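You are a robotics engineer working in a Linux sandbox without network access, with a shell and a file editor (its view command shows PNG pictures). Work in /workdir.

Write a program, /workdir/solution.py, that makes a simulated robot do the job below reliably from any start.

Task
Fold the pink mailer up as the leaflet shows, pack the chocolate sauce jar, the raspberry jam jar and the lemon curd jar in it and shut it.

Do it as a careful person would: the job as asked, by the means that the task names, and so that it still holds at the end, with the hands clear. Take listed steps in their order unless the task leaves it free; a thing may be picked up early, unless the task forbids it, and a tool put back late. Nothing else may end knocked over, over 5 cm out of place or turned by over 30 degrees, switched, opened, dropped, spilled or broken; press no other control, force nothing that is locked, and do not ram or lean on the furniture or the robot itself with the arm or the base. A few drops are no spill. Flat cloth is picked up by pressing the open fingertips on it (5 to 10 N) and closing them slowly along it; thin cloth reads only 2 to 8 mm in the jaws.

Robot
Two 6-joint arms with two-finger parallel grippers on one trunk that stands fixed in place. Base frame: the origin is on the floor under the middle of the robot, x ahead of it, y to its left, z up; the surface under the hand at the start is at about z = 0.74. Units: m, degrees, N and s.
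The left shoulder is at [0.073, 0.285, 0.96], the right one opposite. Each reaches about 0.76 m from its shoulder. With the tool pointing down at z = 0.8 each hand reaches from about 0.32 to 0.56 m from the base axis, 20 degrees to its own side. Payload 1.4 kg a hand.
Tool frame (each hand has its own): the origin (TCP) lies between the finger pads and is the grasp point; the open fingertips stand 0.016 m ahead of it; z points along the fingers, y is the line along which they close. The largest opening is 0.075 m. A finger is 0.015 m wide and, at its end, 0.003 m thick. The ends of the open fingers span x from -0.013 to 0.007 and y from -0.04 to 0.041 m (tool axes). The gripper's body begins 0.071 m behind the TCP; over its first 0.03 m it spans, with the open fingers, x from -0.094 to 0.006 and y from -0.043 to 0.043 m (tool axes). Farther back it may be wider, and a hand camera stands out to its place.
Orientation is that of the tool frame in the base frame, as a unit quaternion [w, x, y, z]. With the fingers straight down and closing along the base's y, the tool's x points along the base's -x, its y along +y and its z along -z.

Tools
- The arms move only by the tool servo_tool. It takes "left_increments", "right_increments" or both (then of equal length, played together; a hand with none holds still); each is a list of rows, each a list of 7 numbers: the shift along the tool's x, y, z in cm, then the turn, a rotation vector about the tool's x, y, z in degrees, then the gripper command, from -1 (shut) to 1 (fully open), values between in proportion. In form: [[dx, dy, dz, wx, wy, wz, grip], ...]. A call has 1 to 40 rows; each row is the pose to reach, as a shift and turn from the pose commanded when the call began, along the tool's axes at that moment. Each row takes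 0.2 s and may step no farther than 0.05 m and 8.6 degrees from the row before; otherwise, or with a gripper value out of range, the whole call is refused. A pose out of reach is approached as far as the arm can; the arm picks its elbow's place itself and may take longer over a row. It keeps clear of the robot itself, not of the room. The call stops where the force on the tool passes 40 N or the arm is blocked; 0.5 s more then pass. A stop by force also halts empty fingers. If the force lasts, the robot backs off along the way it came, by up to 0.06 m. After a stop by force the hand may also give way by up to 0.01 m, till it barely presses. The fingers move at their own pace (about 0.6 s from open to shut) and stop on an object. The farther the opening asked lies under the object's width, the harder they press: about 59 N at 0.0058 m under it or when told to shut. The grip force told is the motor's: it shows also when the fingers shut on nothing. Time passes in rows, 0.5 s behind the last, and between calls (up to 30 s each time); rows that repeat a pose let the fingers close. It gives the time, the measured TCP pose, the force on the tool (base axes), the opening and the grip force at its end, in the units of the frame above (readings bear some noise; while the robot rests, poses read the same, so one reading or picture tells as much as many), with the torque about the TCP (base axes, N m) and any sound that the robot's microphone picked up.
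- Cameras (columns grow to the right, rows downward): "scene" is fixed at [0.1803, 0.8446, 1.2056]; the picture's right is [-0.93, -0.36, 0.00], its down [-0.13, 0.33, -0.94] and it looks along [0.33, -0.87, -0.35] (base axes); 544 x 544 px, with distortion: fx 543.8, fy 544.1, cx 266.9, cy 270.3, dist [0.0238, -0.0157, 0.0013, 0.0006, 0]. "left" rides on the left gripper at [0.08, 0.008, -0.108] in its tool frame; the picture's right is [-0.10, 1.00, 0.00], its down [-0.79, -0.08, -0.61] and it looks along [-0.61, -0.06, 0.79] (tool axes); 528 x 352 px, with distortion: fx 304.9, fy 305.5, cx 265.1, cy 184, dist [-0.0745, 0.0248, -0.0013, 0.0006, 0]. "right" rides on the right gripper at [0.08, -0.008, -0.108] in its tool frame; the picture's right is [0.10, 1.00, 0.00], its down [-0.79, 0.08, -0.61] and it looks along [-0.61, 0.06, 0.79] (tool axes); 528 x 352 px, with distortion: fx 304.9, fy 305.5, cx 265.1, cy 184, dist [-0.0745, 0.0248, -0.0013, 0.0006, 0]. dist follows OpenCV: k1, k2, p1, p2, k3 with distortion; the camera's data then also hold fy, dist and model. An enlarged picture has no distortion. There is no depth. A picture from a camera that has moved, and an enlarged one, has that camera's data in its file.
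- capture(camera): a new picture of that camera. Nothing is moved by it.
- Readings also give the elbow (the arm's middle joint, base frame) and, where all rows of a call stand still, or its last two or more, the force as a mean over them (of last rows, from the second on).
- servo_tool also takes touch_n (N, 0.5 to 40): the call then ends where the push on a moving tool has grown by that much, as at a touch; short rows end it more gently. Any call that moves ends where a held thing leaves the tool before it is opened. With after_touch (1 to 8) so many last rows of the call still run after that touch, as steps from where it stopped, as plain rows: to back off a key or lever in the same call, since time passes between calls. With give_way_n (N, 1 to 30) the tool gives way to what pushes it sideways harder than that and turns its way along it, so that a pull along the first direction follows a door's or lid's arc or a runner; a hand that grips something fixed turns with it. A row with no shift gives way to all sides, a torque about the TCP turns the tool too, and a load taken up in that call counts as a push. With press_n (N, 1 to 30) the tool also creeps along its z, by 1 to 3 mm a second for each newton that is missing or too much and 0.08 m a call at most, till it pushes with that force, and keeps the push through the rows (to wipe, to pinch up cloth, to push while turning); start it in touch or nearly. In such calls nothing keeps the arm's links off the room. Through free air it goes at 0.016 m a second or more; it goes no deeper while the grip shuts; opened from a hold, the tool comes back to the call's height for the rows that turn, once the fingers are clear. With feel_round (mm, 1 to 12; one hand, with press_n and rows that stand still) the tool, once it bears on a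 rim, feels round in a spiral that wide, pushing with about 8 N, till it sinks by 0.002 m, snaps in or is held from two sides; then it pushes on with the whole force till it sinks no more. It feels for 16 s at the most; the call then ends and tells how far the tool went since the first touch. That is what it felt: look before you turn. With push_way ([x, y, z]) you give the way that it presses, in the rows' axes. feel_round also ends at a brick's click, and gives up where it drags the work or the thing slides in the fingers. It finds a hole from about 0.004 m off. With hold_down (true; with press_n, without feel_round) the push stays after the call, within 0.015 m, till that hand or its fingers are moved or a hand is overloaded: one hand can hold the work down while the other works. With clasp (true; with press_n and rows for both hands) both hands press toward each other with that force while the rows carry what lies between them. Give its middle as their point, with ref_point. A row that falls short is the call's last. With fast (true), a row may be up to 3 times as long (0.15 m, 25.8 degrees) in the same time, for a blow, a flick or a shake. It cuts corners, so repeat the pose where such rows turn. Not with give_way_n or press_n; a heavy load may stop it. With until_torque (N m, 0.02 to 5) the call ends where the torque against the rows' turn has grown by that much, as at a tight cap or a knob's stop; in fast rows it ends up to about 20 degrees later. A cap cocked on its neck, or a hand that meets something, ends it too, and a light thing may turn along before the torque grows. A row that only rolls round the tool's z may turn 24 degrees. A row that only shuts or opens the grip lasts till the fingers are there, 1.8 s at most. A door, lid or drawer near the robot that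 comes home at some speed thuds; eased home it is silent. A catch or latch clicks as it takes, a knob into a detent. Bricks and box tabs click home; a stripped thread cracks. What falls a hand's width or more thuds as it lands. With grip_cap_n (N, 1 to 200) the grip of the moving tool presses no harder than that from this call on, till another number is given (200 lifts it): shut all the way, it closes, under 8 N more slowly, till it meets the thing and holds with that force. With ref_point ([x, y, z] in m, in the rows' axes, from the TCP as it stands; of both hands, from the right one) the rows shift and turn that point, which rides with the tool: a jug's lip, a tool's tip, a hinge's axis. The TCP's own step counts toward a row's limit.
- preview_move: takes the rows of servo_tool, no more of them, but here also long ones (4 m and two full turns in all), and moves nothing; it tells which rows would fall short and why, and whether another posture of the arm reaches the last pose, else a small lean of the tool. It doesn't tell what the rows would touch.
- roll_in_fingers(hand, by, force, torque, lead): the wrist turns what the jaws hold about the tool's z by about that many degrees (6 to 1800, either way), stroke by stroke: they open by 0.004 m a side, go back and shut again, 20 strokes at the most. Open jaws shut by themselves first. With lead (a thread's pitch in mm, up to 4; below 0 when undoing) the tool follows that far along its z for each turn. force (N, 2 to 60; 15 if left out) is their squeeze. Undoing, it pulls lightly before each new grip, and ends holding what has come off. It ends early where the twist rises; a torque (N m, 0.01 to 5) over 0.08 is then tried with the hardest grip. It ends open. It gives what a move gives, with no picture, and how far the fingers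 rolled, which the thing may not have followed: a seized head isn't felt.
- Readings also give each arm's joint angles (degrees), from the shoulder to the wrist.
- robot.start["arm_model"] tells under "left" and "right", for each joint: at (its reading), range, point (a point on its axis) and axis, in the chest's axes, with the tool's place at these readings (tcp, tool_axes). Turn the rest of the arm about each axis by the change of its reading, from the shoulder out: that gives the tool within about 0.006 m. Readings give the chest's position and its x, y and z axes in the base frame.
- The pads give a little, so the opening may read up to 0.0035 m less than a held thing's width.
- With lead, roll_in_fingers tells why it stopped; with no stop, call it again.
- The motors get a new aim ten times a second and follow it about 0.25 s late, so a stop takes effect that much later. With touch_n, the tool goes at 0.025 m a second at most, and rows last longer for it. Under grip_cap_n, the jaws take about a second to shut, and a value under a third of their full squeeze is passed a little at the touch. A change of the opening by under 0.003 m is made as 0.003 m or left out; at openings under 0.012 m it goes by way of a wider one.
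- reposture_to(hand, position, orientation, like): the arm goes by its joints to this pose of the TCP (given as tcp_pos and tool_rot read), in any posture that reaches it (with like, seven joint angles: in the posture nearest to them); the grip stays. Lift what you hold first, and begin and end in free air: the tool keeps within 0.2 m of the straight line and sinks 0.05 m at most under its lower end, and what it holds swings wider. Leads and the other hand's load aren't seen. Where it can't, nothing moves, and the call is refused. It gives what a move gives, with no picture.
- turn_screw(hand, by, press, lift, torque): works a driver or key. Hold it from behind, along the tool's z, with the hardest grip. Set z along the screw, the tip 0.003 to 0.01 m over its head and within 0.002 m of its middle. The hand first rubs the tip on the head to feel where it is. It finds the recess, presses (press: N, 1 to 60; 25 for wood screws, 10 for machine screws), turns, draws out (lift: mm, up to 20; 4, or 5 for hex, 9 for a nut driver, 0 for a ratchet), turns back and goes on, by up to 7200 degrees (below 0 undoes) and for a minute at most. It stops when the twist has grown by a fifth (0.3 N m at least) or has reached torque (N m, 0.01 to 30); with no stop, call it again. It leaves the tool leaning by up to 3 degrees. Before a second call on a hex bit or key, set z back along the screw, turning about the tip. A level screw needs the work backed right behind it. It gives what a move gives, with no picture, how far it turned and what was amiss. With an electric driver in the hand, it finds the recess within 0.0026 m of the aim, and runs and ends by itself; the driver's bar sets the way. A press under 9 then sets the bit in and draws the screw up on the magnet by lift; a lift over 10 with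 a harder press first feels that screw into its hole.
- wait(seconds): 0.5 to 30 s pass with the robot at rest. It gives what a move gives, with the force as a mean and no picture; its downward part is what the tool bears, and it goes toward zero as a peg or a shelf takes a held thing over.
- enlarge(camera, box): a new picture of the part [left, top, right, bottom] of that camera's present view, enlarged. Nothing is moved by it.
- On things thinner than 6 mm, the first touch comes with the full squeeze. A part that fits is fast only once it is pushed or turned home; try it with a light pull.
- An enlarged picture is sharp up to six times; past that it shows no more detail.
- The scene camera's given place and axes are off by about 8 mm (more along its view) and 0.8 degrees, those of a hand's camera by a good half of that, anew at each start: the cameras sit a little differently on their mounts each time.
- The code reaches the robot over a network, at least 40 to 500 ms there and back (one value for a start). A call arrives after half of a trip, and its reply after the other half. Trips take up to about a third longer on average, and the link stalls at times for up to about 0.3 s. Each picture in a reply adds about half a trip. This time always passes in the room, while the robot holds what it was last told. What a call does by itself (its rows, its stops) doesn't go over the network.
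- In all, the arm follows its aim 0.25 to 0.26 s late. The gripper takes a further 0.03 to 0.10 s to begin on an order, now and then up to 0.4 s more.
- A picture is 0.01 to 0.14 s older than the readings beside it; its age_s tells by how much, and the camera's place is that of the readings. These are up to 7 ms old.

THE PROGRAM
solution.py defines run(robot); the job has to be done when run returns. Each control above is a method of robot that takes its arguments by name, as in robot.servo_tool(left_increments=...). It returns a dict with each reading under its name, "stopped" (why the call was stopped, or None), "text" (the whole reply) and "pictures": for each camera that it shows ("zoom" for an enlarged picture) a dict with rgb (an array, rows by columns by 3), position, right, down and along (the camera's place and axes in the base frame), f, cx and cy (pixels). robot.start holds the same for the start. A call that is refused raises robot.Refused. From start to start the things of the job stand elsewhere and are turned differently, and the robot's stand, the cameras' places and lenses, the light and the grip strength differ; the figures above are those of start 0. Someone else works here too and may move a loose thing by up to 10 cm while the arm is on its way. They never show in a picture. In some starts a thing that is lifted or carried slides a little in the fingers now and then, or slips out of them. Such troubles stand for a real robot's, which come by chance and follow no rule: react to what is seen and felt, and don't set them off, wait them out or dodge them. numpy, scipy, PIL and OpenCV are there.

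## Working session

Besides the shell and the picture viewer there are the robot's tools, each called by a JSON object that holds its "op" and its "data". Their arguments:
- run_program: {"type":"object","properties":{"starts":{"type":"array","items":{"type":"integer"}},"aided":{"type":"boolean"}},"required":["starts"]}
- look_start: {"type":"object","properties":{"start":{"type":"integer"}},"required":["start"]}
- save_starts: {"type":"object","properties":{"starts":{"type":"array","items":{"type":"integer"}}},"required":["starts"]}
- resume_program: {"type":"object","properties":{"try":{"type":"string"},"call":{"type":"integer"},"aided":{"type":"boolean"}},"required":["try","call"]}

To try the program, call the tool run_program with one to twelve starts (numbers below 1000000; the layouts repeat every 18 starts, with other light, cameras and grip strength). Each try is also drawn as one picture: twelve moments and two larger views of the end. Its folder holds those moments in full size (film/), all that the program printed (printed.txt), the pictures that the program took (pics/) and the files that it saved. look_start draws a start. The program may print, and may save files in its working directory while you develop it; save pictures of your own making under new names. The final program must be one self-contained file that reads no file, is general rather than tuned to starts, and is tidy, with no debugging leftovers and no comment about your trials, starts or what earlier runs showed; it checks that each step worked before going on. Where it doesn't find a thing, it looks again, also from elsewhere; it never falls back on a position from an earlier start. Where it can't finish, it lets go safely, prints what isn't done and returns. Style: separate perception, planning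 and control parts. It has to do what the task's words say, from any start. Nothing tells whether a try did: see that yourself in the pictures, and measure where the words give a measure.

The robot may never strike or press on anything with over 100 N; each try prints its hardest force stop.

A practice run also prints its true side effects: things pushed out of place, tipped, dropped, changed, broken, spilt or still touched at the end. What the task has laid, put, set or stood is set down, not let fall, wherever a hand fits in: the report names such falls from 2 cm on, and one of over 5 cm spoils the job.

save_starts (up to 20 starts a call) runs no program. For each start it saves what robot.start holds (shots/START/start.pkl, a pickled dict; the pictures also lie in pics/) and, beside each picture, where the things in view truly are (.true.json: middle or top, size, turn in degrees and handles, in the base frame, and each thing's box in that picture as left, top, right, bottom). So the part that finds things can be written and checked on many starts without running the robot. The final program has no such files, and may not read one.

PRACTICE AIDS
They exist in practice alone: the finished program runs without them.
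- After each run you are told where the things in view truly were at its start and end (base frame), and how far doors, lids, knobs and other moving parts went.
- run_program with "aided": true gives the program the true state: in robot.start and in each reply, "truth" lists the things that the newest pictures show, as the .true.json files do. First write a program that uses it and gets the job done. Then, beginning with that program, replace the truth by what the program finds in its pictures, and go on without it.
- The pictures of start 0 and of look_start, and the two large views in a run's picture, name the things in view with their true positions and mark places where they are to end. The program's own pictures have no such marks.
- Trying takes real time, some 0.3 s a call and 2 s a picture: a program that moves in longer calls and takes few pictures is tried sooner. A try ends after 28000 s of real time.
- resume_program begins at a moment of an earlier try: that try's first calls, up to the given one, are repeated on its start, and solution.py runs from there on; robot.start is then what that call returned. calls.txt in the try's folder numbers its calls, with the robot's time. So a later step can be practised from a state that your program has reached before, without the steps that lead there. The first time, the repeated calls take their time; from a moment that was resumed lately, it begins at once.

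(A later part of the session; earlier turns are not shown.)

```bash
cd /workdir && cat dev/s4_ctl.py dev/s3_plan.py
```

```text
from s3_plan import *

# ----------------------------------------------------------------------------------------------
# Control
# ----------------------------------------------------------------------------------------------
TRIM_LIMIT = np.array([3, 3, 3, 8, 8, 8.])


def rep(*a, **k): pass                                                                  # DEV
class Trouble(Exception):
    """A step did not go as it should."""


def as_goals(path):
    return [goal if isinstance(goal, Goal) else Goal(goal) for goal in (path if isinstance(path, list) else [path])]


class Arm:
    """One soft arm: turns true poses and forces into commands, and readings into true poses."""

    def __init__(self, side, start):
        self.side, self.name = side, part(side).strip()
        self.offset, self.trim, self.laden, self.adrift = np.zeros(6), np.zeros(6), False, False
        self.read(start)
        self.command, self.jaw, self.goal = self.reading, OPENING, Goal(self.reading)
        self.mount = self.nominal_mount = inverse(self.reading) @ camera_pose(start['pictures'][self.name])

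    def read(self, reply):
        w, x, y, z = reply[self.name + '_tool_rot']
        self.reading = frame(Rotation.from_quat([x, y, z, w]).as_matrix(), np.array(reply[self.name + '_tcp_pos']) * 1000)
        self.opening = reply[self.name + '_gripper_width'] * 1000
        self.load = np.array(reply[self.name + '_contact_force'])

    @property
    def angles(self):
        read, asked = joints_for(self.side, self.reading)[0], joints_for(self.side, self.command)[0]
        return read + self.offset + FLEX * (gravity_torques(self.side, read) - STIFFNESS * (asked - read))

    @property
    def pose(self):
        return arm_chain(self.side, self.angles)[0]

    def miss(self, at=TIP):
        """From the tool's point to where the goal wants it."""
        return apply(self.goal.pose, at) - apply(self.pose, at)

    def aim(self, goal):
        angles = joints_for(self.side, goal.pose)[0]
        torque = joint_torques(*arm_chain(self.side, angles)[1:], apply(goal.pose, goal.at), goal.force)
        sag = FLEX * (gravity_torques(self.side, angles) - torque)
        return arm_chain(self.side, np.clip(angles - self.offset - sag + torque / STIFFNESS + self.trim, JOINT_LOW, JOINT_HIGH))[0]

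    def learn(self, gain=1.):
        """Integral action: lean further toward the goal by what is still missing."""
        missing = joints_for(self.side, self.goal.pose)[0] - self.angles
        self.trim = np.clip(self.trim + gain * missing, -TRIM_LIMIT, TRIM_LIMIT)


class Rig:
    """Both arms and their cameras."""

    def __init__(self, robot):
        self.robot, self.clicks = robot, 0
        self.arms = {side: Arm(side, robot.start) for side in (LEFT, RIGHT)}

    def move(self, paths, step=30, swing=7, hold=0, **options):
        """Take each hand through its goals, together, in rows of `step` mm and `swing` degrees."""
        paths = {side: as_goals(path) for side, path in paths.items()}
        aims = []
        for k in range(max(map(len, paths.values()))):
            aims.append({})
            for side, path in paths.items():
                arm = self.arms[side]
                arm.goal = path[min(k, len(path) - 1)]
                jaw = aims[k - 1][side][1] if k else arm.jaw
                aims[k][side] = (arm.aim(arm.goal), jaw if arm.goal.jaw is None else arm.goal.jaw)
        rows, held = aims + aims[-1:] * hold, {side: (arm.command, arm.jaw) for side, arm in self.arms.items()}
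        while rows:
            rows = self.spaced(rows, step, swing)
            done, halted = self.play(rows[:40], options)
            rows = [held | row for row in rows[done:] or rows[-1:]] if halted else rows[done:]

    def spaced(self, aims, step, swing):
        rows = [{side: (self.arms[side].command, None) for side in aims[0]}]
        for aim in aims:
            last = rows[-1]
            spans = np.array([difference(last[side][0], aim[side][0]) for side in aim])
            count = int(np.ceil(max(norm(spans[:, :3]).max() / step, norm(spans[:, 3:]).max() / swing, .5) - .02))
            rows += [{side: (between(last[side][0], pose, (i + 1) / count), jaw) for side, (pose, jaw) in aim.items()} for i in range(count)]
        return rows[1:]

    def play(self, rows, options):
        """Run one call; tells how many of its rows are done, and whether a yielding card in the jaws halted it."""
        increments = {self.arms[side].name + '_increments':
                      [[*map(float, difference(self.arms[side].command, row[side][0]) / (10, 10, 10, 1, 1, 1)),
                        float(np.clip(2 * row[side][1] / OPENING - 1, -1, 1))] for row in rows] for side in rows[0]}
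        try:
            reply = self.robot.servo_tool(**increments, **options)
        except self.robot.Refused as refusal:
            raise Trouble(f'a move was refused: {refusal}') from None
        stopped = reply['stopped'] or ''
        self.clicks += len(re.findall(r'\bclick\b', reply['text']))
        for side, arm in self.arms.items():
            arm.read(reply)
            if side in rows[0]:
                arm.command, arm.jaw = rows[-1][side]
            if stopped:
                arm.command, arm.adrift = arm.reading, True
        short = [side for side in rows[0] if not stopped and self.arms[side].name + ' hand out of reach' in reply['text']]
        for side in short:
            self.anchor(side)
        if 'left the tool' in stopped and not any(self.arms[side].laden for side in rows[0]):
            return int(re.search(r'row (\d+)', stopped)[1]), True
        if stopped or short and max(map(float, re.findall(r'short by ([\d.]+) m', reply['text'])), default=1) > .025:
            raise Trouble(stopped or 'a pose was out of reach')
        return len(rows), False

    def anchor(self, side):
        """Command an absolute pose, after the robot has cut a move short by an unknown amount."""
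        arm = self.arms[side]
        for pose in (shifted(backed(arm.reading, by), UP * by) for by in (3, 12, 30)):
            x, y, z, w = map(float, Rotation.from_matrix(pose[:3, :3]).as_quat())
            try:
                arm.read(self.robot.reposture_to(hand=arm.name, position=(pose[:3, 3] / 1000).tolist(), orientation=[w, x, y, z]))
            except self.robot.Refused:
                continue
            arm.command, arm.adrift = pose, False
            return
        arm.command = arm.reading

    def settle(self, sides, within=1.2, tries=3):
        """Work off what the joints' friction left of the way to the goals."""
        for _ in range(tries):
            late = [side for side in sides if norm(self.arms[side].miss()) > within]
            if not late:
                break
            for side in late:
                self.arms[side].learn(.9)
            self.move({side: self.arms[side].goal for side in late}, hold=1)

    def reach(self, paths, within=1.2, **options):
        for side in paths:
            self.arms[side].trim = np.zeros(6)
        self.move(paths, hold=1, **options)
        self.settle(list(paths), within)
        if any(norm(self.arms[side].miss()) > 15 for side in paths):
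            raise Trouble('a hand did not get to its place')

    def follow(self, side, goals, gain=.7, **options):
        """Go through goals one by one against a load, leaning into it as far as it takes."""
        for goal in as_goals(goals):
            self.arms[side].learn(gain)
            self.move({side: goal}, **options)

    def grip(self, side, jaw, squeeze=200):
        goal = self.arms[side].goal
        self.move({side: Goal(goal.pose, jaw, goal.force, goal.at)}, grip_cap_n=squeeze)

    def sweep(self, side, goals, back=(), gain=.7):
        """Push a panel through the goals, and let it come back gently."""
        for k, goal in enumerate(goals + goals[-1:] * 3):
            if k > len(goals) and norm(self.arms[side].miss()) < 6:
                break
            self.follow(side, goal, gain, step=12)
            rep(side, 'sweep', 2)
        self.arms[side].trim = np.zeros(6)
        if back:
            self.move({side: back}, step=12)
            rep(side, 'sprung')

    def press(self, poses, force, jaw=0):
        """Set fingertips down at the poses and lean on them."""
        self.reach({side: Goal(shifted(pose, 8 * UP), jaw, at=HEEL) for side, pose in poses.items()}, step=20)
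        self.move({side: [Goal(shifted(pose, -2 * UP), at=HEEL), Goal(pose, force=-force * UP, at=HEEL)] for side, pose in poses.items()},
                  step=5, hold=1)

    def lift_off(self, *sides, by=60):
        poses = {side: self.arms[side].pose for side in sides}
        for side in sides:
            self.arms[side].trim = np.zeros(6)
        self.move({side: [pose, shifted(pose, 8 * UP)] for side, pose in poses.items()}, step=6)
        self.move({side: shifted(pose, by * UP) for side, pose in poses.items()})

    def withdraw(self, side, by=60):
        arm = self.arms[side]
        arm.trim, pose = np.zeros(6), arm.pose
        self.move({side: [pose, backed(pose, 10)]}, step=5)
        self.move({side: backed(pose, by)}, step=20)

    def let_go(self, side, jaw=30):
        self.grip(side, jaw)
        self.withdraw(side, 70)

    def travel(self, paths, skyline):
        """Go over the skyline to each path's first goal, and on."""
        routes = {}
        for side, path in paths.items():
            arm, goals = self.arms[side], as_goals(path)
            arm.trim = np.zeros(6)
            if arm.adrift and not arm.laden:
                self.anchor(side)
            way = skyline.route(side, arm.angles, goals[0].pose, max(arm.opening, goals[0].jaw or 0), arm.laden)
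            routes[side] = [Goal(way[0])] + [Goal(pose, goals[0].jaw) for pose in way[1:]] + goals
        self.move(routes, step=45, swing=8)

    def look(self, side, reply=None):
        """What a hand's camera sees now, or saw in the reply, without the other hand."""
        arm, other = self.arms[side], self.arms[-side]
        picture = (reply or self.robot.capture(camera=arm.name))['pictures'][arm.name]
        view = View(picture, arm.pose @ arm.mount, arm.mount, arm.opening)
        for solid in hand_solids(other.opening):
            view.hide(apply(inverse(view.camera) @ other.pose, solid))
        return view
from s2_see import *

# ----------------------------------------------------------------------------------------------
# Planning: where the work is done, and ways through free air
# ----------------------------------------------------------------------------------------------
SLANTED = Mailer((355, -30, -120))      # the right hand gets at the flat front wall here,
CREASING = Mailer((320, -20, -110))     # under the far end of the lid here,
HOME = Mailer((350, 45, -90))           # and both hands at everything else here
MIDDLE = Mailer((345, 0, -90))
STAND = (155, 855)                      # the robot keeps its hands out of the space behind this x and below this z
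REST = ((-250, -20, 200), 60, 15)
OVERVIEWS = [((-130, -30, 235), 90, 0, -12), ((-170, 20, 245), 45, 10, 5), ((-140, 30, 230), 80, 10, -10)]
CALIBRATION_VIEWS = [((-100, 50, 110), 110, -20, -30), ((10, -30, 170), 120, 20, -15), ((-60, -40, 180), 90, 15, 10),
                     ((-220, 30, 240), 0, 25, 5), ((-100, 50, 150), -10, 20, -10), ((-90, 20, 110), -20, 0, 15)]
LOOKOUTS = [((-125, -65, 150), 85, 22, -33), ((-175, 15, 170), 15, 42, 10)]
INSIDE_VIEW = ((-115, -25, 190), 10, 12, 8)
JAR_LOOKOUTS = [[((-290, -40, 205), 90, -6, 0), ((-290, -20, 250), 90, 20, 0)],
                [((-270, 0, 250), 125, 12, 0), ((-250, 0, 250), 55, 12, 0)], [((-240, -40, 250), 160, -5, 0), OVERVIEWS[0]]]


class Skyline:
    """Height map of what stands on the table, grown by a margin."""
    CELL, ORIGIN, SHAPE, MARGIN = 5., np.array([0, -700]), (180, 280), 20

    def __init__(self, points, floor=0):
        heights = np.full(self.SHAPE, TABLE + floor, np.float32)
        heights[:int(STAND[0] / self.CELL)] = max(STAND[1] + self.MARGIN, TABLE + floor)
        np.maximum.at(heights, self.cells(points), points[:, 2] + self.MARGIN)
        self.heights = cv2.dilate(heights, cv2.getStructuringElement(cv2.MORPH_ELLIPSE, (9, 9)))

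    def cells(self, points):
        return tuple(np.clip(np.round((points[:, :2] - self.ORIGIN) / self.CELL).astype(int), 0, np.array(self.SHAPE) - 1).T)

    def lack(self, side, pose, opening, laden=False):
        """How far the hand has to rise from the pose to be above everything."""
        points = hand_points(side, pose, opening)
        if laden:
            points = np.r_[points, pose[:3, 3] + block((-16, 0, 16), (-16, 0, 16), [-GRIP_HEIGHT])]
        return (self.heights[self.cells(points)] - points[:, 2]).max()

    def route(self, side, angles, pose, opening, laden=False):
        """Poses from the joint angles to above the pose, in one arc over what lies between."""
        way = [arm_chain(side, q)[0] for q in np.linspace(angles, joints_for(side, pose)[0], 9)]
        heights = np.array([p[2, 3] for p in way])
        needed = np.pad(heights + [self.lack(side, p, opening, laden) for p in way], 1, 'edge')
        needed = np.maximum(heights, np.max([needed[:-2], needed[1:-1], needed[2:]], axis=0))
        arc = np.minimum(np.maximum.accumulate(needed), np.maximum.accumulate(needed[::-1])[::-1])
        return [shifted(p, UP * rise) for p, rise in zip(way, arc - heights)]


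def ease(side, pose, opening=0):
    """Like comfort, but also counting how far the hand keeps from the robot's stand and from the table's right end."""
    points = hand_points(side, pose, opening)
    stand = (points[:, ::2] - STAND).max(1).min()
    end = points[:, 1].min() - min(-400, pose[1, 3] - 50)
    return min(comfort(side, pose), stand / 2, end / 2)


def lookout(mailer):
    """The place, near the mailer's, about which the hands can be posed to look at it."""
    return Mailer(np.clip(mailer.place, (350, -20, -90), (380, 50, -90)))


def stations(begin, end, step):
    return np.linspace(begin, end, int(np.ceil(np.max(np.abs(np.subtract(end, begin)) / step))) + 1)


def lookup(table, key):
    return [np.interp(key, list(table), column) for column in zip(*table.values())]


def backed(pose, by):
    return nudge(pose, (0, 0, -by, 0, 0, 0))


# ----------------------------------------------------------------------------------------------
# Planning: strokes on the card
# ----------------------------------------------------------------------------------------------
HEEL = np.array([4, 0, 16.])            # the corner of the fingertips that touches first when the hand is pitched

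# Ways to hold the card down: (point, head, pitch, roll), opening, force.
ON_BACK_WALL = ((-65, 100, CARD), 45, 35, -20), 0, 14
ON_FLAP = ((-219, 0, CARD), 0, 28, 0), 70, 18
DRAG_SPOTS, DRAG_CREEP = [(-200, 0), (-195, 25), (-145, 30), (-126, 86)], .12

# Pushes that fold one crease: force (below 0 on the inner face), and angle -> (x, y on the panel, head, pitch, roll).
PUSHES = {
    'front': (3.5, {55: (-35, -101, 10, 15, 12), 95: (-35, -101, 10, 15, 5), 125: (-35, -106, 10, 15, 0),
                    165: (-35, -106, 10, 15, 10)}),
    'front ear': (1.3, {-22: (-141, -73, 0, 25, 15), 10: (-141, -72, 0, 32, 20), 45: (-141, -75, 0, 42, 8),
                        90: (-141, -78, 0, 42, 0), 135: (-141, -75, 0, 28, -8), 170: (-141, -71, 0, 15, -16)}),
    'back ear': (1.3, {-22: (-141, 73, 125, -27, -28), 10: (-141, 72, 125, -22, -36), 45: (-141, 75, 130, -16, -40),
                       90: (-141, 78, 145, -9, -38), 135: (-141, 76, 152, -8, -42), 170: (-141, 72, 155, -8, -43)}),
    'lid': (-2.3, {-60: (-70, 205, 60, 25, 5), -40: (-70, 205, 60, 30, 10), -20: (-70, 205, 60, 38, 15),
                   0: (-70, 205, 60, 45, 20)}),
    'wing': (2.8, {-22: (-131, 172, 90, 0, -40), 10: (-131, 172, 90, 10, -40), 45: (-131, 172, 90, 20, -35),
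                   90: (-131, 172, 90, 30, -30), 135: (-131, 172, 90, 40, -20), 170: (-131, 172, 90, 45, -10)})}

# The back wall's angle -> (flex of the lid, x, y on the card, head, pitch, roll).
BACK_STROKE = {10: (7, -70, 246, 90, 10, -42), 40: (7, -64, 246, 90, 15, -42), 70: (7, -62, 246, 90, 15, -42),
               100: (7, -62, 246, 85, 3, -42), 104: (7, -62, 238, 45, 18, -32), 107: (5, -62, 190, 15, 15, -20),
               110: (3, -62, 136, 10, 15, -18), 150: (3, -62, 136, 10, 15, -5)}

# The sum of a side flap's three angles -> (these angles, x on the card, opening, pitch, roll).
SIDE_CREASES = ('outer wall', 'wall top', 'inner wall')
SIDE_STROKE = {14: (12, 1, 1, 216, 0, 15, -45), 54: (45, 5, 4, 216, 0, 20, -45), 84: (75, 5, 4, 216, 0, 25, -40),
               117: (91, 16, 12, 216, 20, 30, -25), 152: (91, 50, 12, 216, 55, 32, -12), 187: (91, 84, 13, 216, 72, 32, 0),
               202: (90, 85, 27, 216, 66, 32, 0), 215: (90, 87, 38, 221, 56, 32, 0), 240: (90, 88, 62, 230, 41, 32, 0),
               250: (90, 88, 72, 229, 30, 32, 0)}


def sprung(angle):
    """Where a crease comes to rest after it has been folded that far."""
    return .63 * (angle - 18 * np.sign(angle))


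def drag_poses(side, mailer, place):
    """Poses, from here to the place, of a hand that presses on the card where it best can, and creeps on it."""
    stops = [mailer.at(mailer.place + share * (place - mailer.place)) for share in np.linspace(-DRAG_CREEP, 1 + DRAG_CREEP, 6)]
    ways = [[m.hand(side, (*spot, CARD), head, pitch, 0, HEEL) for m in stops]
            for spot in DRAG_SPOTS for head, pitch in ((20, 25), (50, 25), (20, 10), (70, 10))]
    return max(ways, key=lambda way: min(12, *(min(ease(side, pose), (pose[0, 3] - 210) / 2) for pose in way)))


def flip_goal(side, mailer, roll, opening, jaw, down=0, push=0, share=1., rise=0):
    """One fingertip stands by the front wall's crease; the other, rolled up about it, is at the wall's edge."""
    at = finger_tip(1, opening) + (4, 0, 0)
    pose = mailer.hand(side, (25, -50.5, CARD + rise), 0, 18, -roll, at)
    return Goal(pose, jaw, mailer.vector(side, (0, push, -down)), at * (1, -side * share, 1))


def front_pinch(side, mailer, x, angle, radius=32, pitch=18, down=0, jaw=0):
    """A pinch on the front wall, `radius` from its crease, when the wall stands at the angle."""
    point = mailer.but({'front': angle}).point('front', (x, -56.5 - radius, 0))
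    pose = mailer.hand(side, point, 0, pitch, 90 - angle - mailer.angles['base'], HEEL)
    return Goal(pose, jaw, -down * UP, HEEL + (0, 0, radius))


def push_goal(side, mailer, name, angle, load=0):
    force, stroke = PUSHES[name]
    x, y, *bearing = lookup(stroke, angle)
    return mailer.but({named(side, name): angle}).against(side, name, (x, y), *bearing, abs(force) * load, face=np.sign(force))


def back_goal(side, mailer, angle, load=0):
    flex, x, y, *bearing = lookup(BACK_STROKE, angle)
    name = 'tuck' if y > 229 else 'lid' if y > 120 else 'back'
    folded = mailer.but({'base': 0, 'back': angle, 'lid': min(flex, flex * load), 'tuck': 0})
    return folded.against(side, name, (x, y), *bearing, load * 180 / (y - 56.5))


def side_goal(side, mailer, fold, load=0):
    """The inner finger on the side flap, whose three creases together are folded that far."""
    *angles, x, jaw, pitch, roll = lookup(SIDE_STROKE, fold)
    folded = mailer.but({part(side, name): angle for name, angle in zip(SIDE_CREASES, angles)})
    return folded.against(side, 'inner wall', (-x, 0), 90, pitch, roll, load, jaw, finger_tip(-1, jaw) + (3, 0, 0))


def hook_path(side, mailer, goal, height):
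    """From beside the card to a goal under one of its panels, with the fingertip no lower than the height."""
    pose = shifted(goal.pose, UP * max(0, TABLE + height - apply(goal.pose, goal.at)[2]))
    return [Goal(shifted(pose, mailer.vector(side, shift)), goal.jaw) for shift in ((-35, 10, 55), (-38, 0, 4), (0, 0, 0))]


def ear_press(side, mailer, back, down=0, rise=0):
    """The slanted sides of the open fingers on the upper edges of both ears, which sets their walls upright."""
    _, y, z = mailer.but({'back': back, part(LEFT, 'back ear'): 90}).point(part(LEFT, 'back ear'), (-141, 106.7, 0))
    jaw = min(y + 13, OPENING)
    at = np.array([-19, -jaw / 2 - 2.5, 0])
    pose = mailer.hand(side, (-100, y, z + rise), 180, -34, 0, at)
    return Goal(pose, jaw, -down * UP, at * (1, -side * ramp(back, 90, 80), 1))


def wall_prop(side, mailer, angle, load=0):
    """The outer finger of the open hand on the outer wall, the inner one above a flap that is already curled."""
    jaw, roll = lookup({50: (72, -45), 90: (56, -25)}, angle)
    folded = mailer.but({part(side, 'outer wall'): angle})
    return folded.against(side, 'outer wall', (-153, 0), 90, 32, roll, load, jaw, finger_tip(1, jaw) + (3, 0, 0))


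def wall_clamp(side, mailer, jaw, height, pitch=47, down=0):
    """The fingers astride the doubled side wall, so aslant that the palm comes to lie on it."""
    pose = mailer.hand(side, (-98, (pitch - 32) * 1.4, height), 90, pitch, 0, HEEL)
    return Goal(pose, jaw, -down * UP, (0, 0, -71))


def tuck_pinch(side, mailer, lid, tuck, jaw=0, down=0):
    folded = mailer.but({'lid': lid, 'tuck': tuck})
    pose = folded.hand(side, folded.point('tuck', (-50, 246, 0)), 0, 35, lid + tuck, HEEL)
    return Goal(pose, jaw, mailer.vector(side, (0, *(-down * polar(90 + lid)))), (4, 0, 32))


def straddle(side, mailer, lid, tuck, push=0, down=0, wide=0):
    """One fingertip on the tuck and the other on the lid or, `wide` open, above it."""
    folded = mailer.but({'lid': lid, 'tuck': tuck})
    front, rear = folded.point('tuck', (-15, 271, -CARD / 2)), folded.point('lid', (-15, 196, -CARD / 2))
    roll = np.degrees(np.arctan2(*(rear - front)[:0:-1]))
    jaw = wide or min(norm(rear - front), OPENING)
    at = finger_tip(-1, jaw) + (3, 0, 0)
    pose = mailer.hand(side, front, 0, 25, max(roll, np.interp(lid, (-25, 45), (14, 4))), at)
    return Goal(pose, jaw, mailer.vector(side, (0, push, -down)), at * (1, -side, 1))


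def lid_press(side, mailer, lid, roll, jaw, down):
    """The rear fingertip on the lid."""
    at = finger_tip(1, jaw) + (3, 0, 0)
    pose = mailer.hand(side, mailer.but({'lid': lid}).point('lid', (-15, 196, -CARD / 2)), 0, 25, roll, at)
    return Goal(pose, jaw, -down * UP, at * (1, -side, 1))


def backstop(side, mailer, y, z):
    """The open hand behind the box, its near finger at y."""
    return mailer.hand(side, (-25, y + 22 + OPENING / 2, z), 0, 22, 0, HEEL)


# ----------------------------------------------------------------------------------------------
# Planning: jars
# ----------------------------------------------------------------------------------------------
GRIP_HEIGHT = 24.
SLOTS = [(-53, 7), (0, -7), (53, 7)]
PARKING = np.array([(x, y) for x in range(260, 501, 10) for y in (*range(-340, -200, 10), *range(200, 411, 10))], float)


def jar_cloud(place):
    return np.array(block((-20, 0, 20), (-20, 0, 20), (0, JAR_HEIGHT))) + (*place, TABLE)


def free_slot(slot, taken):
    """The place in the box nearest to the slot that leaves room beside the jars in it."""
    spots = np.array(block(range(-66, 67), range(-10, 11), [0]))[:, :2]
    room = np.min([np.full(len(spots), 52), *(norm(spots - other) for other in taken)], axis=0)
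    return spots[np.argmax(3 * room - norm(spots - slot))]


def jar_side(place):
    return LEFT if place[1] > 0 else RIGHT


def jar_grasp(side, place, others, pitches=range(25, 56, 5)):
    """The best pose in which to hold a jar that stands at the place."""
    def merit(head, pitch):
        pose = frame(hand_rotation(head, pitch), (*place, TABLE + GRIP_HEIGHT))
        fingers = apply(pose, block((-20, 0), (-44, 44), [0]))[:, :2]
        room = min([norm(fingers - other).min() - JAR_RADIUS for other in others], default=99)
        reach = min(ease(side, shifted(pose, rise * UP), OPENING) for rise in (0, 60))
        return min(reach, 8) + min(room, 15) / 2 - abs(head) / 45 - pitch / 10, pose
    return max((merit(head, pitch) for head in range(-90, 91, 15) for pitch in pitches), key=lambda m: m[0])[1]


def pitch_of(pose):
    return np.degrees(np.arccos(-pose[2, 2]))


def needed_room(mailer):
    """Points of the table that the card or a low hand passes over, from now on."""
    legs = [(mailer, SLANTED, {}), (SLANTED, CREASING, {}), (CREASING, HOME, {'back': 80})]
    points = [Mailer(p, angles).cloud()[::2] for a, b, angles in legs for p in stations(a.place, b.place, (25, 25, 5))]
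    hands = [(RIGHT, goal) for goal in hook_path(RIGHT, CREASING, back_goal(RIGHT, CREASING, 8), 6)]
    for side in BOTH:
        hands += [(side, goal) for goal in hook_path(side, HOME, side_goal(side, HOME, 14), 8)]
        hands += [(side, push_goal(side, HOME.but({'back': 60}), 'back ear', angle)) for angle in (-25, 10, 45)]
    points = np.concatenate(points + [hand_points(side, goal.pose, 0) for side, goal in hands])
    return cKDTree(points[points[:, 2] < TABLE + JAR_HEIGHT + 10, :2])


def parking_spot(place, others, room):
    """Where a jar that is in the way should wait; None if it can stay."""
    if room.query(place)[0] > JAR_RADIUS + 22:
        return None
    spots = PARKING[np.sign(PARKING[:, 1]) == np.sign(place[1])]
    free = np.min([room.query(spots)[0], *(norm(spots - other) - 35 for other in others)], axis=0)
    return spots[np.argmax(np.minimum(free, JAR_RADIUS + 40) - norm(spots - place) / 30)]
```

```bash
cd /workdir && cat dev/s1_geom.py
```

```text
"""Fold a roll-end mailer, pack three jars in it and shut it.

Lengths are in mm and angles in degrees. The mailer's frame lies on the table under the middle of its
base: X to its right, Y toward its lid, Z up. Strokes are written for the left side (side = -1) and
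mirrored for the right one (side = +1).
"""
import re

import cv2
import numpy as np
from scipy.optimize import least_squares
from scipy.spatial import cKDTree
from scipy.spatial.transform import Rotation

# ----------------------------------------------------------------------------------------------
# Geometry
# ----------------------------------------------------------------------------------------------
def note(*a): pass                                                                      # DEV
UP = np.array([0., 0., 1.])
LEFT, RIGHT = BOTH = -1, 1
TABLE = 740.0


def turn(vector):
    return Rotation.from_rotvec(np.array(vector, float), degrees=True).as_matrix()


def turn_of(matrix):
    return Rotation.from_matrix(matrix).as_rotvec(degrees=True)


def frame(rotation=np.eye(3), position=(0, 0, 0)):
    pose = np.eye(4)
    pose[:3, :3], pose[:3, 3] = rotation, position
    return pose


def inverse(pose):
    return frame(pose[:3, :3].T, -pose[:3, :3].T @ pose[:3, 3])


def apply(pose, points):
    return np.asarray(points, float) @ pose[:3, :3].T + pose[:3, 3]


def nudge(pose, x):
    """The pose shifted by x[:3] and turned by x[3:6] in its own axes."""
    return pose @ frame(turn(x[3:6]), x[:3])


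def difference(a, b):
    d = inverse(a) @ b
    return np.r_[d[:3, 3], turn_of(d[:3, :3])]


def between(a, b, share):
    return nudge(a, difference(a, b) * share)


def shifted(pose, shift):
    return frame(pose[:3, :3], pose[:3, 3] + shift)


def on_table(x, y, yaw):
    return frame(turn(UP * yaw), (x, y, TABLE))


def polar(angle):
    return np.array([np.cos(np.radians(angle)), np.sin(np.radians(angle))])


def norm(v):
    return np.linalg.norm(v, axis=-1)


def ramp(value, low, high):
    return np.clip((value - low) / (high - low), 0, 1)


def block(xs, ys, zs):
    return [(x, y, z) for x in xs for y in ys for z in zs]


def filled(corners):
    """Points all through a convex solid."""
    corners = np.array(corners, float)
    return np.concatenate([np.linspace(a, b, int(norm(b - a) / 18) + 2) for k, a in enumerate(corners) for b in corners[:k]])


# ----------------------------------------------------------------------------------------------
# Model of the arms
# ----------------------------------------------------------------------------------------------
UPPER_ARM, FOREARM, ELBOW_KINK, WRIST, HAND, FINGER_OFFSET = 264.1, 252.1, np.radians(13.74), 74.0, 166.3, 44.0
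JOINT_LOW = np.array([-148, -88, 2, -88, 2, -118.])
JOINT_HIGH = np.array([148, 118, 175, 88, 178, 118.])
STIFFNESS = np.radians([80, 80, 80, 10, 10, 10.])       # N m per degree of the servos
FLEX = np.array([.04, .04, .04, .9, .9, .9])             # degrees per N m that the motors do not see
OPENING = 75.0
TIP = np.array([0, 0, 16.])
FINGER = np.array([(5, 0, 16), (5, 2.4, 16), (-4, 0, 16), (-4, 2.4, 16), (5, 7, -11), (5, 22.4, -48), (5, 22.4, -71),
                   (5, 2.5, -71), (-15, 0, 4), (-45, 1.5, -27), (-94, 2.5, -57), (-94, 20, -57), (-94, 20, -71)])
FINGER_EDGES = np.concatenate([np.linspace(a, b, 28) for a, b in (
    ((5, 0, 16), (5, 0, -38)), ((5, 2.4, 16), (5, 7, -11)), ((5, 7, -11), (5, 18, -38)),
    ((-4, 0, 16), (-45, 1.5, -27)), ((-4, 2.4, 16), (-45, 9, -27)))])
FINGER_SILHOUETTE = [[(5, 59.86, -48), (5, 44.54, -11.43), (4.75, 39.88, 16), (4, 37.5, 16)],
                     [(-4, 37.5, 18.5), (-15, 36.86, 4.14), (-45, 39.04, -27)]]
FINGER_SOLID = filled(FINGER)
HAND_SOLIDS = [filled(block((-94, 6), (-43, 43), (-71, -101))), filled(block((-72, -16), (-28, 28), (-101, -200))),
               filled(block((72, 102), (-22, 22), (-100, -135)))]
WRIST_SOLID = filled(block((-76, 45), (-25, 25), (-25, 25)))


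def arm_base(side):
    return np.array([60.2, -300. * side, 960.])


def joints_for(side, pose):
    """Joint angles that put the tool at the pose, and the reach that is left over."""
    x, z = pose[:3, 0], pose[:3, 2]
    wrist = pose[:3, 3] - HAND * z - FINGER_OFFSET * x - arm_base(side)
    azimuth = np.arctan2(wrist[1], wrist[0])
    out = np.array([np.cos(azimuth), np.sin(azimuth), 0])
    pitch = np.arctan2(z @ out, z[2]) % (2 * np.pi)
    a, b = wrist @ out - 20 - WRIST * np.sin(pitch), wrist[2] - WRIST * np.cos(pitch)
    bend = np.arccos(np.clip((a * a + b * b - UPPER_ARM ** 2 - FOREARM ** 2) / (2 * UPPER_ARM * FOREARM), -1, 1))
    shoulder = np.arctan2(a, b) - np.arctan2(FOREARM * np.sin(bend), UPPER_ARM + FOREARM * np.cos(bend))
    elbow = bend + ELBOW_KINK
    x0 = np.cos(pitch) * out - np.sin(pitch) * UP
    swing = np.arccos(np.clip(z[0] * out[1] - z[1] * out[0], -1, 1))
    roll = np.arctan2(np.cross(x, x0) @ z, x0 @ x)
    angles = np.degrees([-azimuth, shoulder, elbow, pitch - shoulder - elbow, swing, roll])
    return angles, UPPER_ARM + FOREARM - np.hypot(a, b)


def arm_chain(side, angles):
    """Tool pose, and a point and the direction of each joint's axis."""
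    a, b, c, d, e, f = np.radians(angles)
    out, across = np.array([np.cos(a), -np.sin(a), 0]), np.array([np.sin(a), np.cos(a), 0])

    def way(pitch):
        return np.sin(pitch) * out + np.cos(pitch) * UP
    links = [arm_base(side), 20 * out, UPPER_ARM * way(b), FOREARM * way(b + c - ELBOW_KINK), WRIST * way(b + c + d), np.zeros(3)]
    points = np.cumsum(links, axis=0)
    x0, z = way(b + c + d + np.pi / 2), np.sin(e) * way(b + c + d) - np.cos(e) * across
    x = np.cos(f) * x0 + np.sin(f) * np.cross(x0, z)
    pose = frame(np.c_[x, np.cross(z, x), z], points[5] + HAND * z + FINGER_OFFSET * x)
    return pose, points, np.array([-UP, across, across, across, -x0, -z])


def joint_torques(points, axes, at, force):
    return (axes * np.cross((at - points) / 1000, force)).sum(1)


def gravity_torques(side, angles):
    pose, p, axes = arm_chain(side, angles)
    masses = [(1.3, (p[1] + p[2]) / 2), (1.0, (p[2] + p[3]) / 2), (.45, (p[3] + p[4]) / 2),
              (.35, p[4] + 20 * pose[:3, 2]), (.65, p[4] + pose[:3, :3] @ (10, 0, 75))]
    return sum(joint_torques(p, axes, at, -9.81 * mass * UP) * (np.arange(6) <= k + 1) for k, (mass, at) in enumerate(masses))


def comfort(side, pose):
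    """How far the pose keeps from the arm's limits; below 0 it is out of reach."""
    angles, slack = joints_for(side, pose)
    return min(slack / 3, (angles - JOINT_LOW).min(), (JOINT_HIGH - angles).min())


def hand_solids(opening):
    return [(FINGER_SOLID + (0, opening / 2, 0)) * (1, which, 1) for which in (1, -1)] + HAND_SOLIDS


def hand_points(side, pose, opening):
    """Points all through the fingers, the hand, its camera and the wrist's housing."""
    _, points, axes = arm_chain(side, joints_for(side, pose)[0])
    housing = frame(np.c_[-axes[4], axes[3], np.cross(axes[3], axes[4])], points[4])
    return np.r_[apply(pose, np.concatenate(hand_solids(opening))), apply(housing, WRIST_SOLID)]


def hand_rotation(head, pitch=0, roll=0):
    """head: where the hand's camera looks, from X; pitch points the fingers that way, roll to the left of it."""
    return turn(UP * head) @ turn((roll, 0, 0)) @ turn((0, -pitch, 0)) @ np.diag([-1., 1, -1])


class Goal:
    """A true tool pose, an opening (None: as it is) and a force that the tool's point `at` is to exert there."""

    def __init__(self, pose, jaw=None, force=(0, 0, 0), at=TIP):
        self.pose, self.jaw, self.force, self.at = pose, jaw, np.array(force, float), np.array(at, float)


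def finger_tip(which, opening):
    return np.array([0, which * opening / 2, 16])


# ----------------------------------------------------------------------------------------------
# Model of the mailer and the jars
# ----------------------------------------------------------------------------------------------
CARD = 3.0
JAR_RADIUS, JAR_HEIGHT = 22., 39.
LID_RADIUS, LID_HEIGHT = 21.5, 33.5


def blank_panels():
    """name -> (parent, hinge point, hinge direction, cut lines, outline), all in the flat blank."""
    def mirrored(points):
        return [(-x, y) for x, y in points]

    def flipped(points):
        return [(x, -y) for x, y in points]

    def strip(x, y0, y1):
        return [(x, y0), (x, y1), (-x, y1), (-x, y0)]
    notch = [(11 * c, -119.3 + 11 * s) for c, s in polar(np.linspace(0, 180, 7)).T]
    lip = [(100, -119.3), *notch, (-100, -119.3)]
    tuck = [(86.6, 229.3), (86.7, 262), (85, 269.6), (80.5, 276.5), (73.2, 281.5), (65.5, 283.2)]
    tuck += mirrored(tuck)[::-1]
    slot = [(93.9, 17.5), (93.9, 41.5), (99, 41.5), (99, 17.5), (93.9, 17.5)]
    slots = [slot, mirrored(slot), flipped(slot), flipped(mirrored(slot))]
    ear = [(100, -116.5), (126, -115), (151.3, -101), (151.3, -63.2), (147.7, -59.6), (100, -59.6)]
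    outer = [(103.3, 56.2), (108.5, 57.6), (166.3, 57.6)]
    top = [(166.3, 53.6), (173, 53.3)]
    inner = [(173, 53.3), (233, 50.4), (233, 40.8), (236, 38.3), (236, 20.6), (233, 18.4)]
    inner += flipped(inner)[::-1]
    wing = [(92.1, 121.7), (100.5, 122.7), (108.6, 126.1), (118.2, 132.8), (128, 142.7), (138.6, 157), (145, 167.2),
            (145, 201.8), (92.1, 221)]
    panels = {'base': (None, (0, 56.5), (-1, 0), slots, strip(103.3, -56.5, 56.5)),
              'front': ('base', (0, -56.5), (-1, 0), [lip], [(100, -56.5), *lip, (-100, -56.5)]),
              'back': ('base', (0, 56.5), (1, 0), [], strip(100, 56.5, 119.4)),
              'lid': ('back', (0, 119.4), (1, 0), [], strip(92.1, 119.4, 229.3)),
              'tuck': ('lid', (0, 229.3), (1, 0), [tuck], tuck)}
    for side in (LEFT, RIGHT):
        sided = mirrored if side == LEFT else list
        for name, parent, x, cuts, outline in (
                ('front ear', 'front', 100, [ear], ear),
                ('back ear', 'back', 100, [flipped(ear)], flipped(ear)),
                ('outer wall', 'base', 103.3, [outer, flipped(outer)], outer + flipped(outer)[::-1]),
                ('wall top', part(side, 'outer wall'), 166.3, [top, flipped(top)], top + flipped(top)[::-1]),
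                ('inner wall', part(side, 'wall top'), 173, [inner], inner),
                ('wing', 'lid', 92.1, [wing], wing)):
            panels[part(side, name)] = (parent, (side * x, 0), (0, -side), [sided(c) for c in cuts], sided(outline))
    return panels


def part(side, name=''):
    return ('left ' if side == LEFT else 'right ') + name


PANELS = blank_panels()
NAMES = list(PANELS)
MAP_ORIGIN = np.array([250, 130])


def panel_map():
    """Half-millimetre raster of the flat blank that holds each panel's number."""
    numbers = np.full((860, 1000), -1, np.int32)
    shapes = [(PANELS[name][4], k) for k, name in enumerate(NAMES)] + [(slot, -1) for slot in PANELS['base'][3]]
    for outline, number in shapes:
        cv2.fillPoly(numbers, [np.round((np.array(outline) + MAP_ORIGIN) * 2).astype(np.int32)], number)
    return numbers


PANEL_MAP = panel_map()


def panel_at(xy):
    cell = np.clip(np.round((xy + MAP_ORIGIN) * 2).astype(int), 0, np.array(PANEL_MAP.shape[::-1]) - 1)
    return PANEL_MAP[cell[..., 1], cell[..., 0]]


def rim_samples():
    """Points along all edges: panel number, that of the panel hinged there or -1, place, direction, outward direction."""
    rows = []
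    for number, (parent, point, axis, cuts, outline) in enumerate(PANELS.values()):
        crease = [corner for corner in outline if abs(np.subtract(corner, point) @ np.abs(axis)[::-1]) < .1]
        for cut, other in [(cut, -1) for cut in cuts] + ([(crease, NAMES.index(parent))] if parent else []):
            for a, b in zip(np.array(cut[:-1], float), np.array(cut[1:], float)):
                length = norm(b - a)
                along = (b - a) / length
                out = np.array([along[1], -along[0]])
                if panel_at((a + b) / 2 + 1.2 * out) == number:
                    out = -out
                count = round(length / 3) if length > 4 else 0
                rows += [(number, other, *(a + (b - a) * (k + .5) / count + out * (other >= 0)), 0, *along, 0, *out, 0) for k in range(count)]
    rows = np.array(rows)
    return *rows[:, :2].T.astype(int), rows[:, 2:5], rows[:, 5:8], rows[:, 8:11]


def outline_samples():
    outlines = [np.array([(*corner, 0) for corner in panel[4]]) for panel in PANELS.values()]
    outlines = [np.concatenate([np.linspace(a, b, int(norm(b - a) / 30) + 1, endpoint=False) for a, b in zip(o, np.roll(o, -1, 0))])
                for o in outlines]
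    return np.repeat(np.arange(len(outlines)), [len(o) for o in outlines]), np.concatenate(outlines)


def face_samples(step):
    grid = np.stack(np.meshgrid(np.arange(-240, 241, step), np.arange(-115, 290, step), [0.]), -1).reshape(-1, 3)
    numbers = panel_at(grid[:, :2])
    return numbers[numbers >= 0], grid[numbers >= 0]


RIM_PANEL, RIM_NEIGHBOUR, RIM_POINT, RIM_ALONG, RIM_OUT = rim_samples()
OUTLINE_PANEL, OUTLINE_POINT = outline_samples()
FACE_PANEL, FACE_POINT = face_samples(12)


def hinge(point, axis, angle):
    rotation, point = turn(np.array([*axis, 0.]) * angle), np.array([*point, 0.])
    return frame(rotation, point - rotation @ point)


def panel_frames(angles):
    """For each panel, the pose that takes it from the flat blank to its place in the mailer's frame."""
    frames = {None: frame(position=UP * CARD / 2)}
    for name, (parent, point, axis, _, _) in PANELS.items():
        frames[name] = frames[parent] @ hinge(point, axis, angles.get(name, 0.))
    return np.array([frames[name] for name in NAMES])


def placed(frames, numbers, points):
    return np.einsum('nij,nj->ni', frames[numbers, :3, :3], points) + frames[numbers, :3, 3]


def in_sight(frames, eye, points, numbers):
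    """Which points are not hidden from the eye by a panel other than their own."""
    eyes = np.einsum('pji,pj->pi', frames[:, :3, :3], eye - frames[:, :3, 3])[:, None]
    local = np.einsum('pji,pnj->pni', frames[:, :3, :3], points[None] - frames[:, None, :3, 3])
    crosses = local[..., 2] * eyes[..., 2] < 0
    share = eyes[..., 2] / np.where(crosses, eyes[..., 2] - local[..., 2], 1)
    hit = panel_at(eyes[..., :2] + (local[..., :2] - eyes[..., :2]) * share[..., None])
    each = np.arange(len(frames))[:, None]
    return ~(crosses & (hit == each) & (each != numbers)).any(0)


def named(side, name):
    return name if name in PANELS else part(side, name)


class Mailer:
    """Where the mailer lies and how far each crease is folded; the base's angle is its tilt about its back edge."""

    def __init__(self, place, angles=()):
        self.place = np.array(place, float)
        self.pose = on_table(*self.place)
        self.angles = dict(dict.fromkeys(NAMES, 0.), **dict(angles))

    def but(self, angles):
        return Mailer(self.place, {**self.angles, **angles})

    def at(self, place):
        return Mailer(place, self.angles)

    def angle(self, side, name):
        return self.angles[named(side, name)]

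    def point(self, name, flat):
        """Where a point of a panel is in the mailer's frame."""
        return apply(panel_frames(self.angles)[NAMES.index(name)], flat)

    def hand(self, side, point, head, pitch=0, roll=0, at=TIP):
        """Tool pose that puts the tool's point `at` on a point, all as written for the left side."""
        if side == RIGHT:
            point, head, roll, at = np.multiply(point, (-1, 1, 1)), 180 - head, -roll, np.multiply(at, (1, -1, 1))
        rotation = hand_rotation(head, pitch, roll)
        return self.pose @ frame(rotation, point - rotation @ at)

    def against(self, side, name, flat, head, pitch=0, roll=0, force=0, jaw=0, at=TIP, face=1):
        """Goal at which the fingers, their point `at` by a panel's point, bear on its outer (1) or inner (-1) face."""
        number = NAMES.index(named(side, name))
        panel = self.pose @ panel_frames(self.angles)[number]
        pose = self.hand(side, self.local(side, apply(panel, (-side * flat[0], flat[1], 0))), head, pitch, roll, at)
        fingers = np.concatenate([(FINGER_EDGES + (0, jaw / 2, 0)) * (1, which, 1) for which in (1, -1) if which * at[1] * side <= 0])
        points = apply(inverse(panel) @ pose, fingers)
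        depth = (face * points[panel_at(points[:, :2]) == number, 2]).max(initial=0) + CARD / 2
        push = face * panel[:3, 2]
        return Goal(shifted(pose, -depth * push), jaw, force * push, np.multiply(at, (1, -side, 1)))

    def cloud(self):
        frames = panel_frames(self.angles)
        return apply(self.pose, np.r_[placed(frames, FACE_PANEL, FACE_POINT), placed(frames, RIM_PANEL, RIM_POINT)])

    def vector(self, side, vector):
        return self.pose[:3, :3] @ np.multiply(vector, (-side, 1, 1))

    def local(self, side, point):
        return apply(inverse(self.pose), point) * (-side, 1, 1)
```

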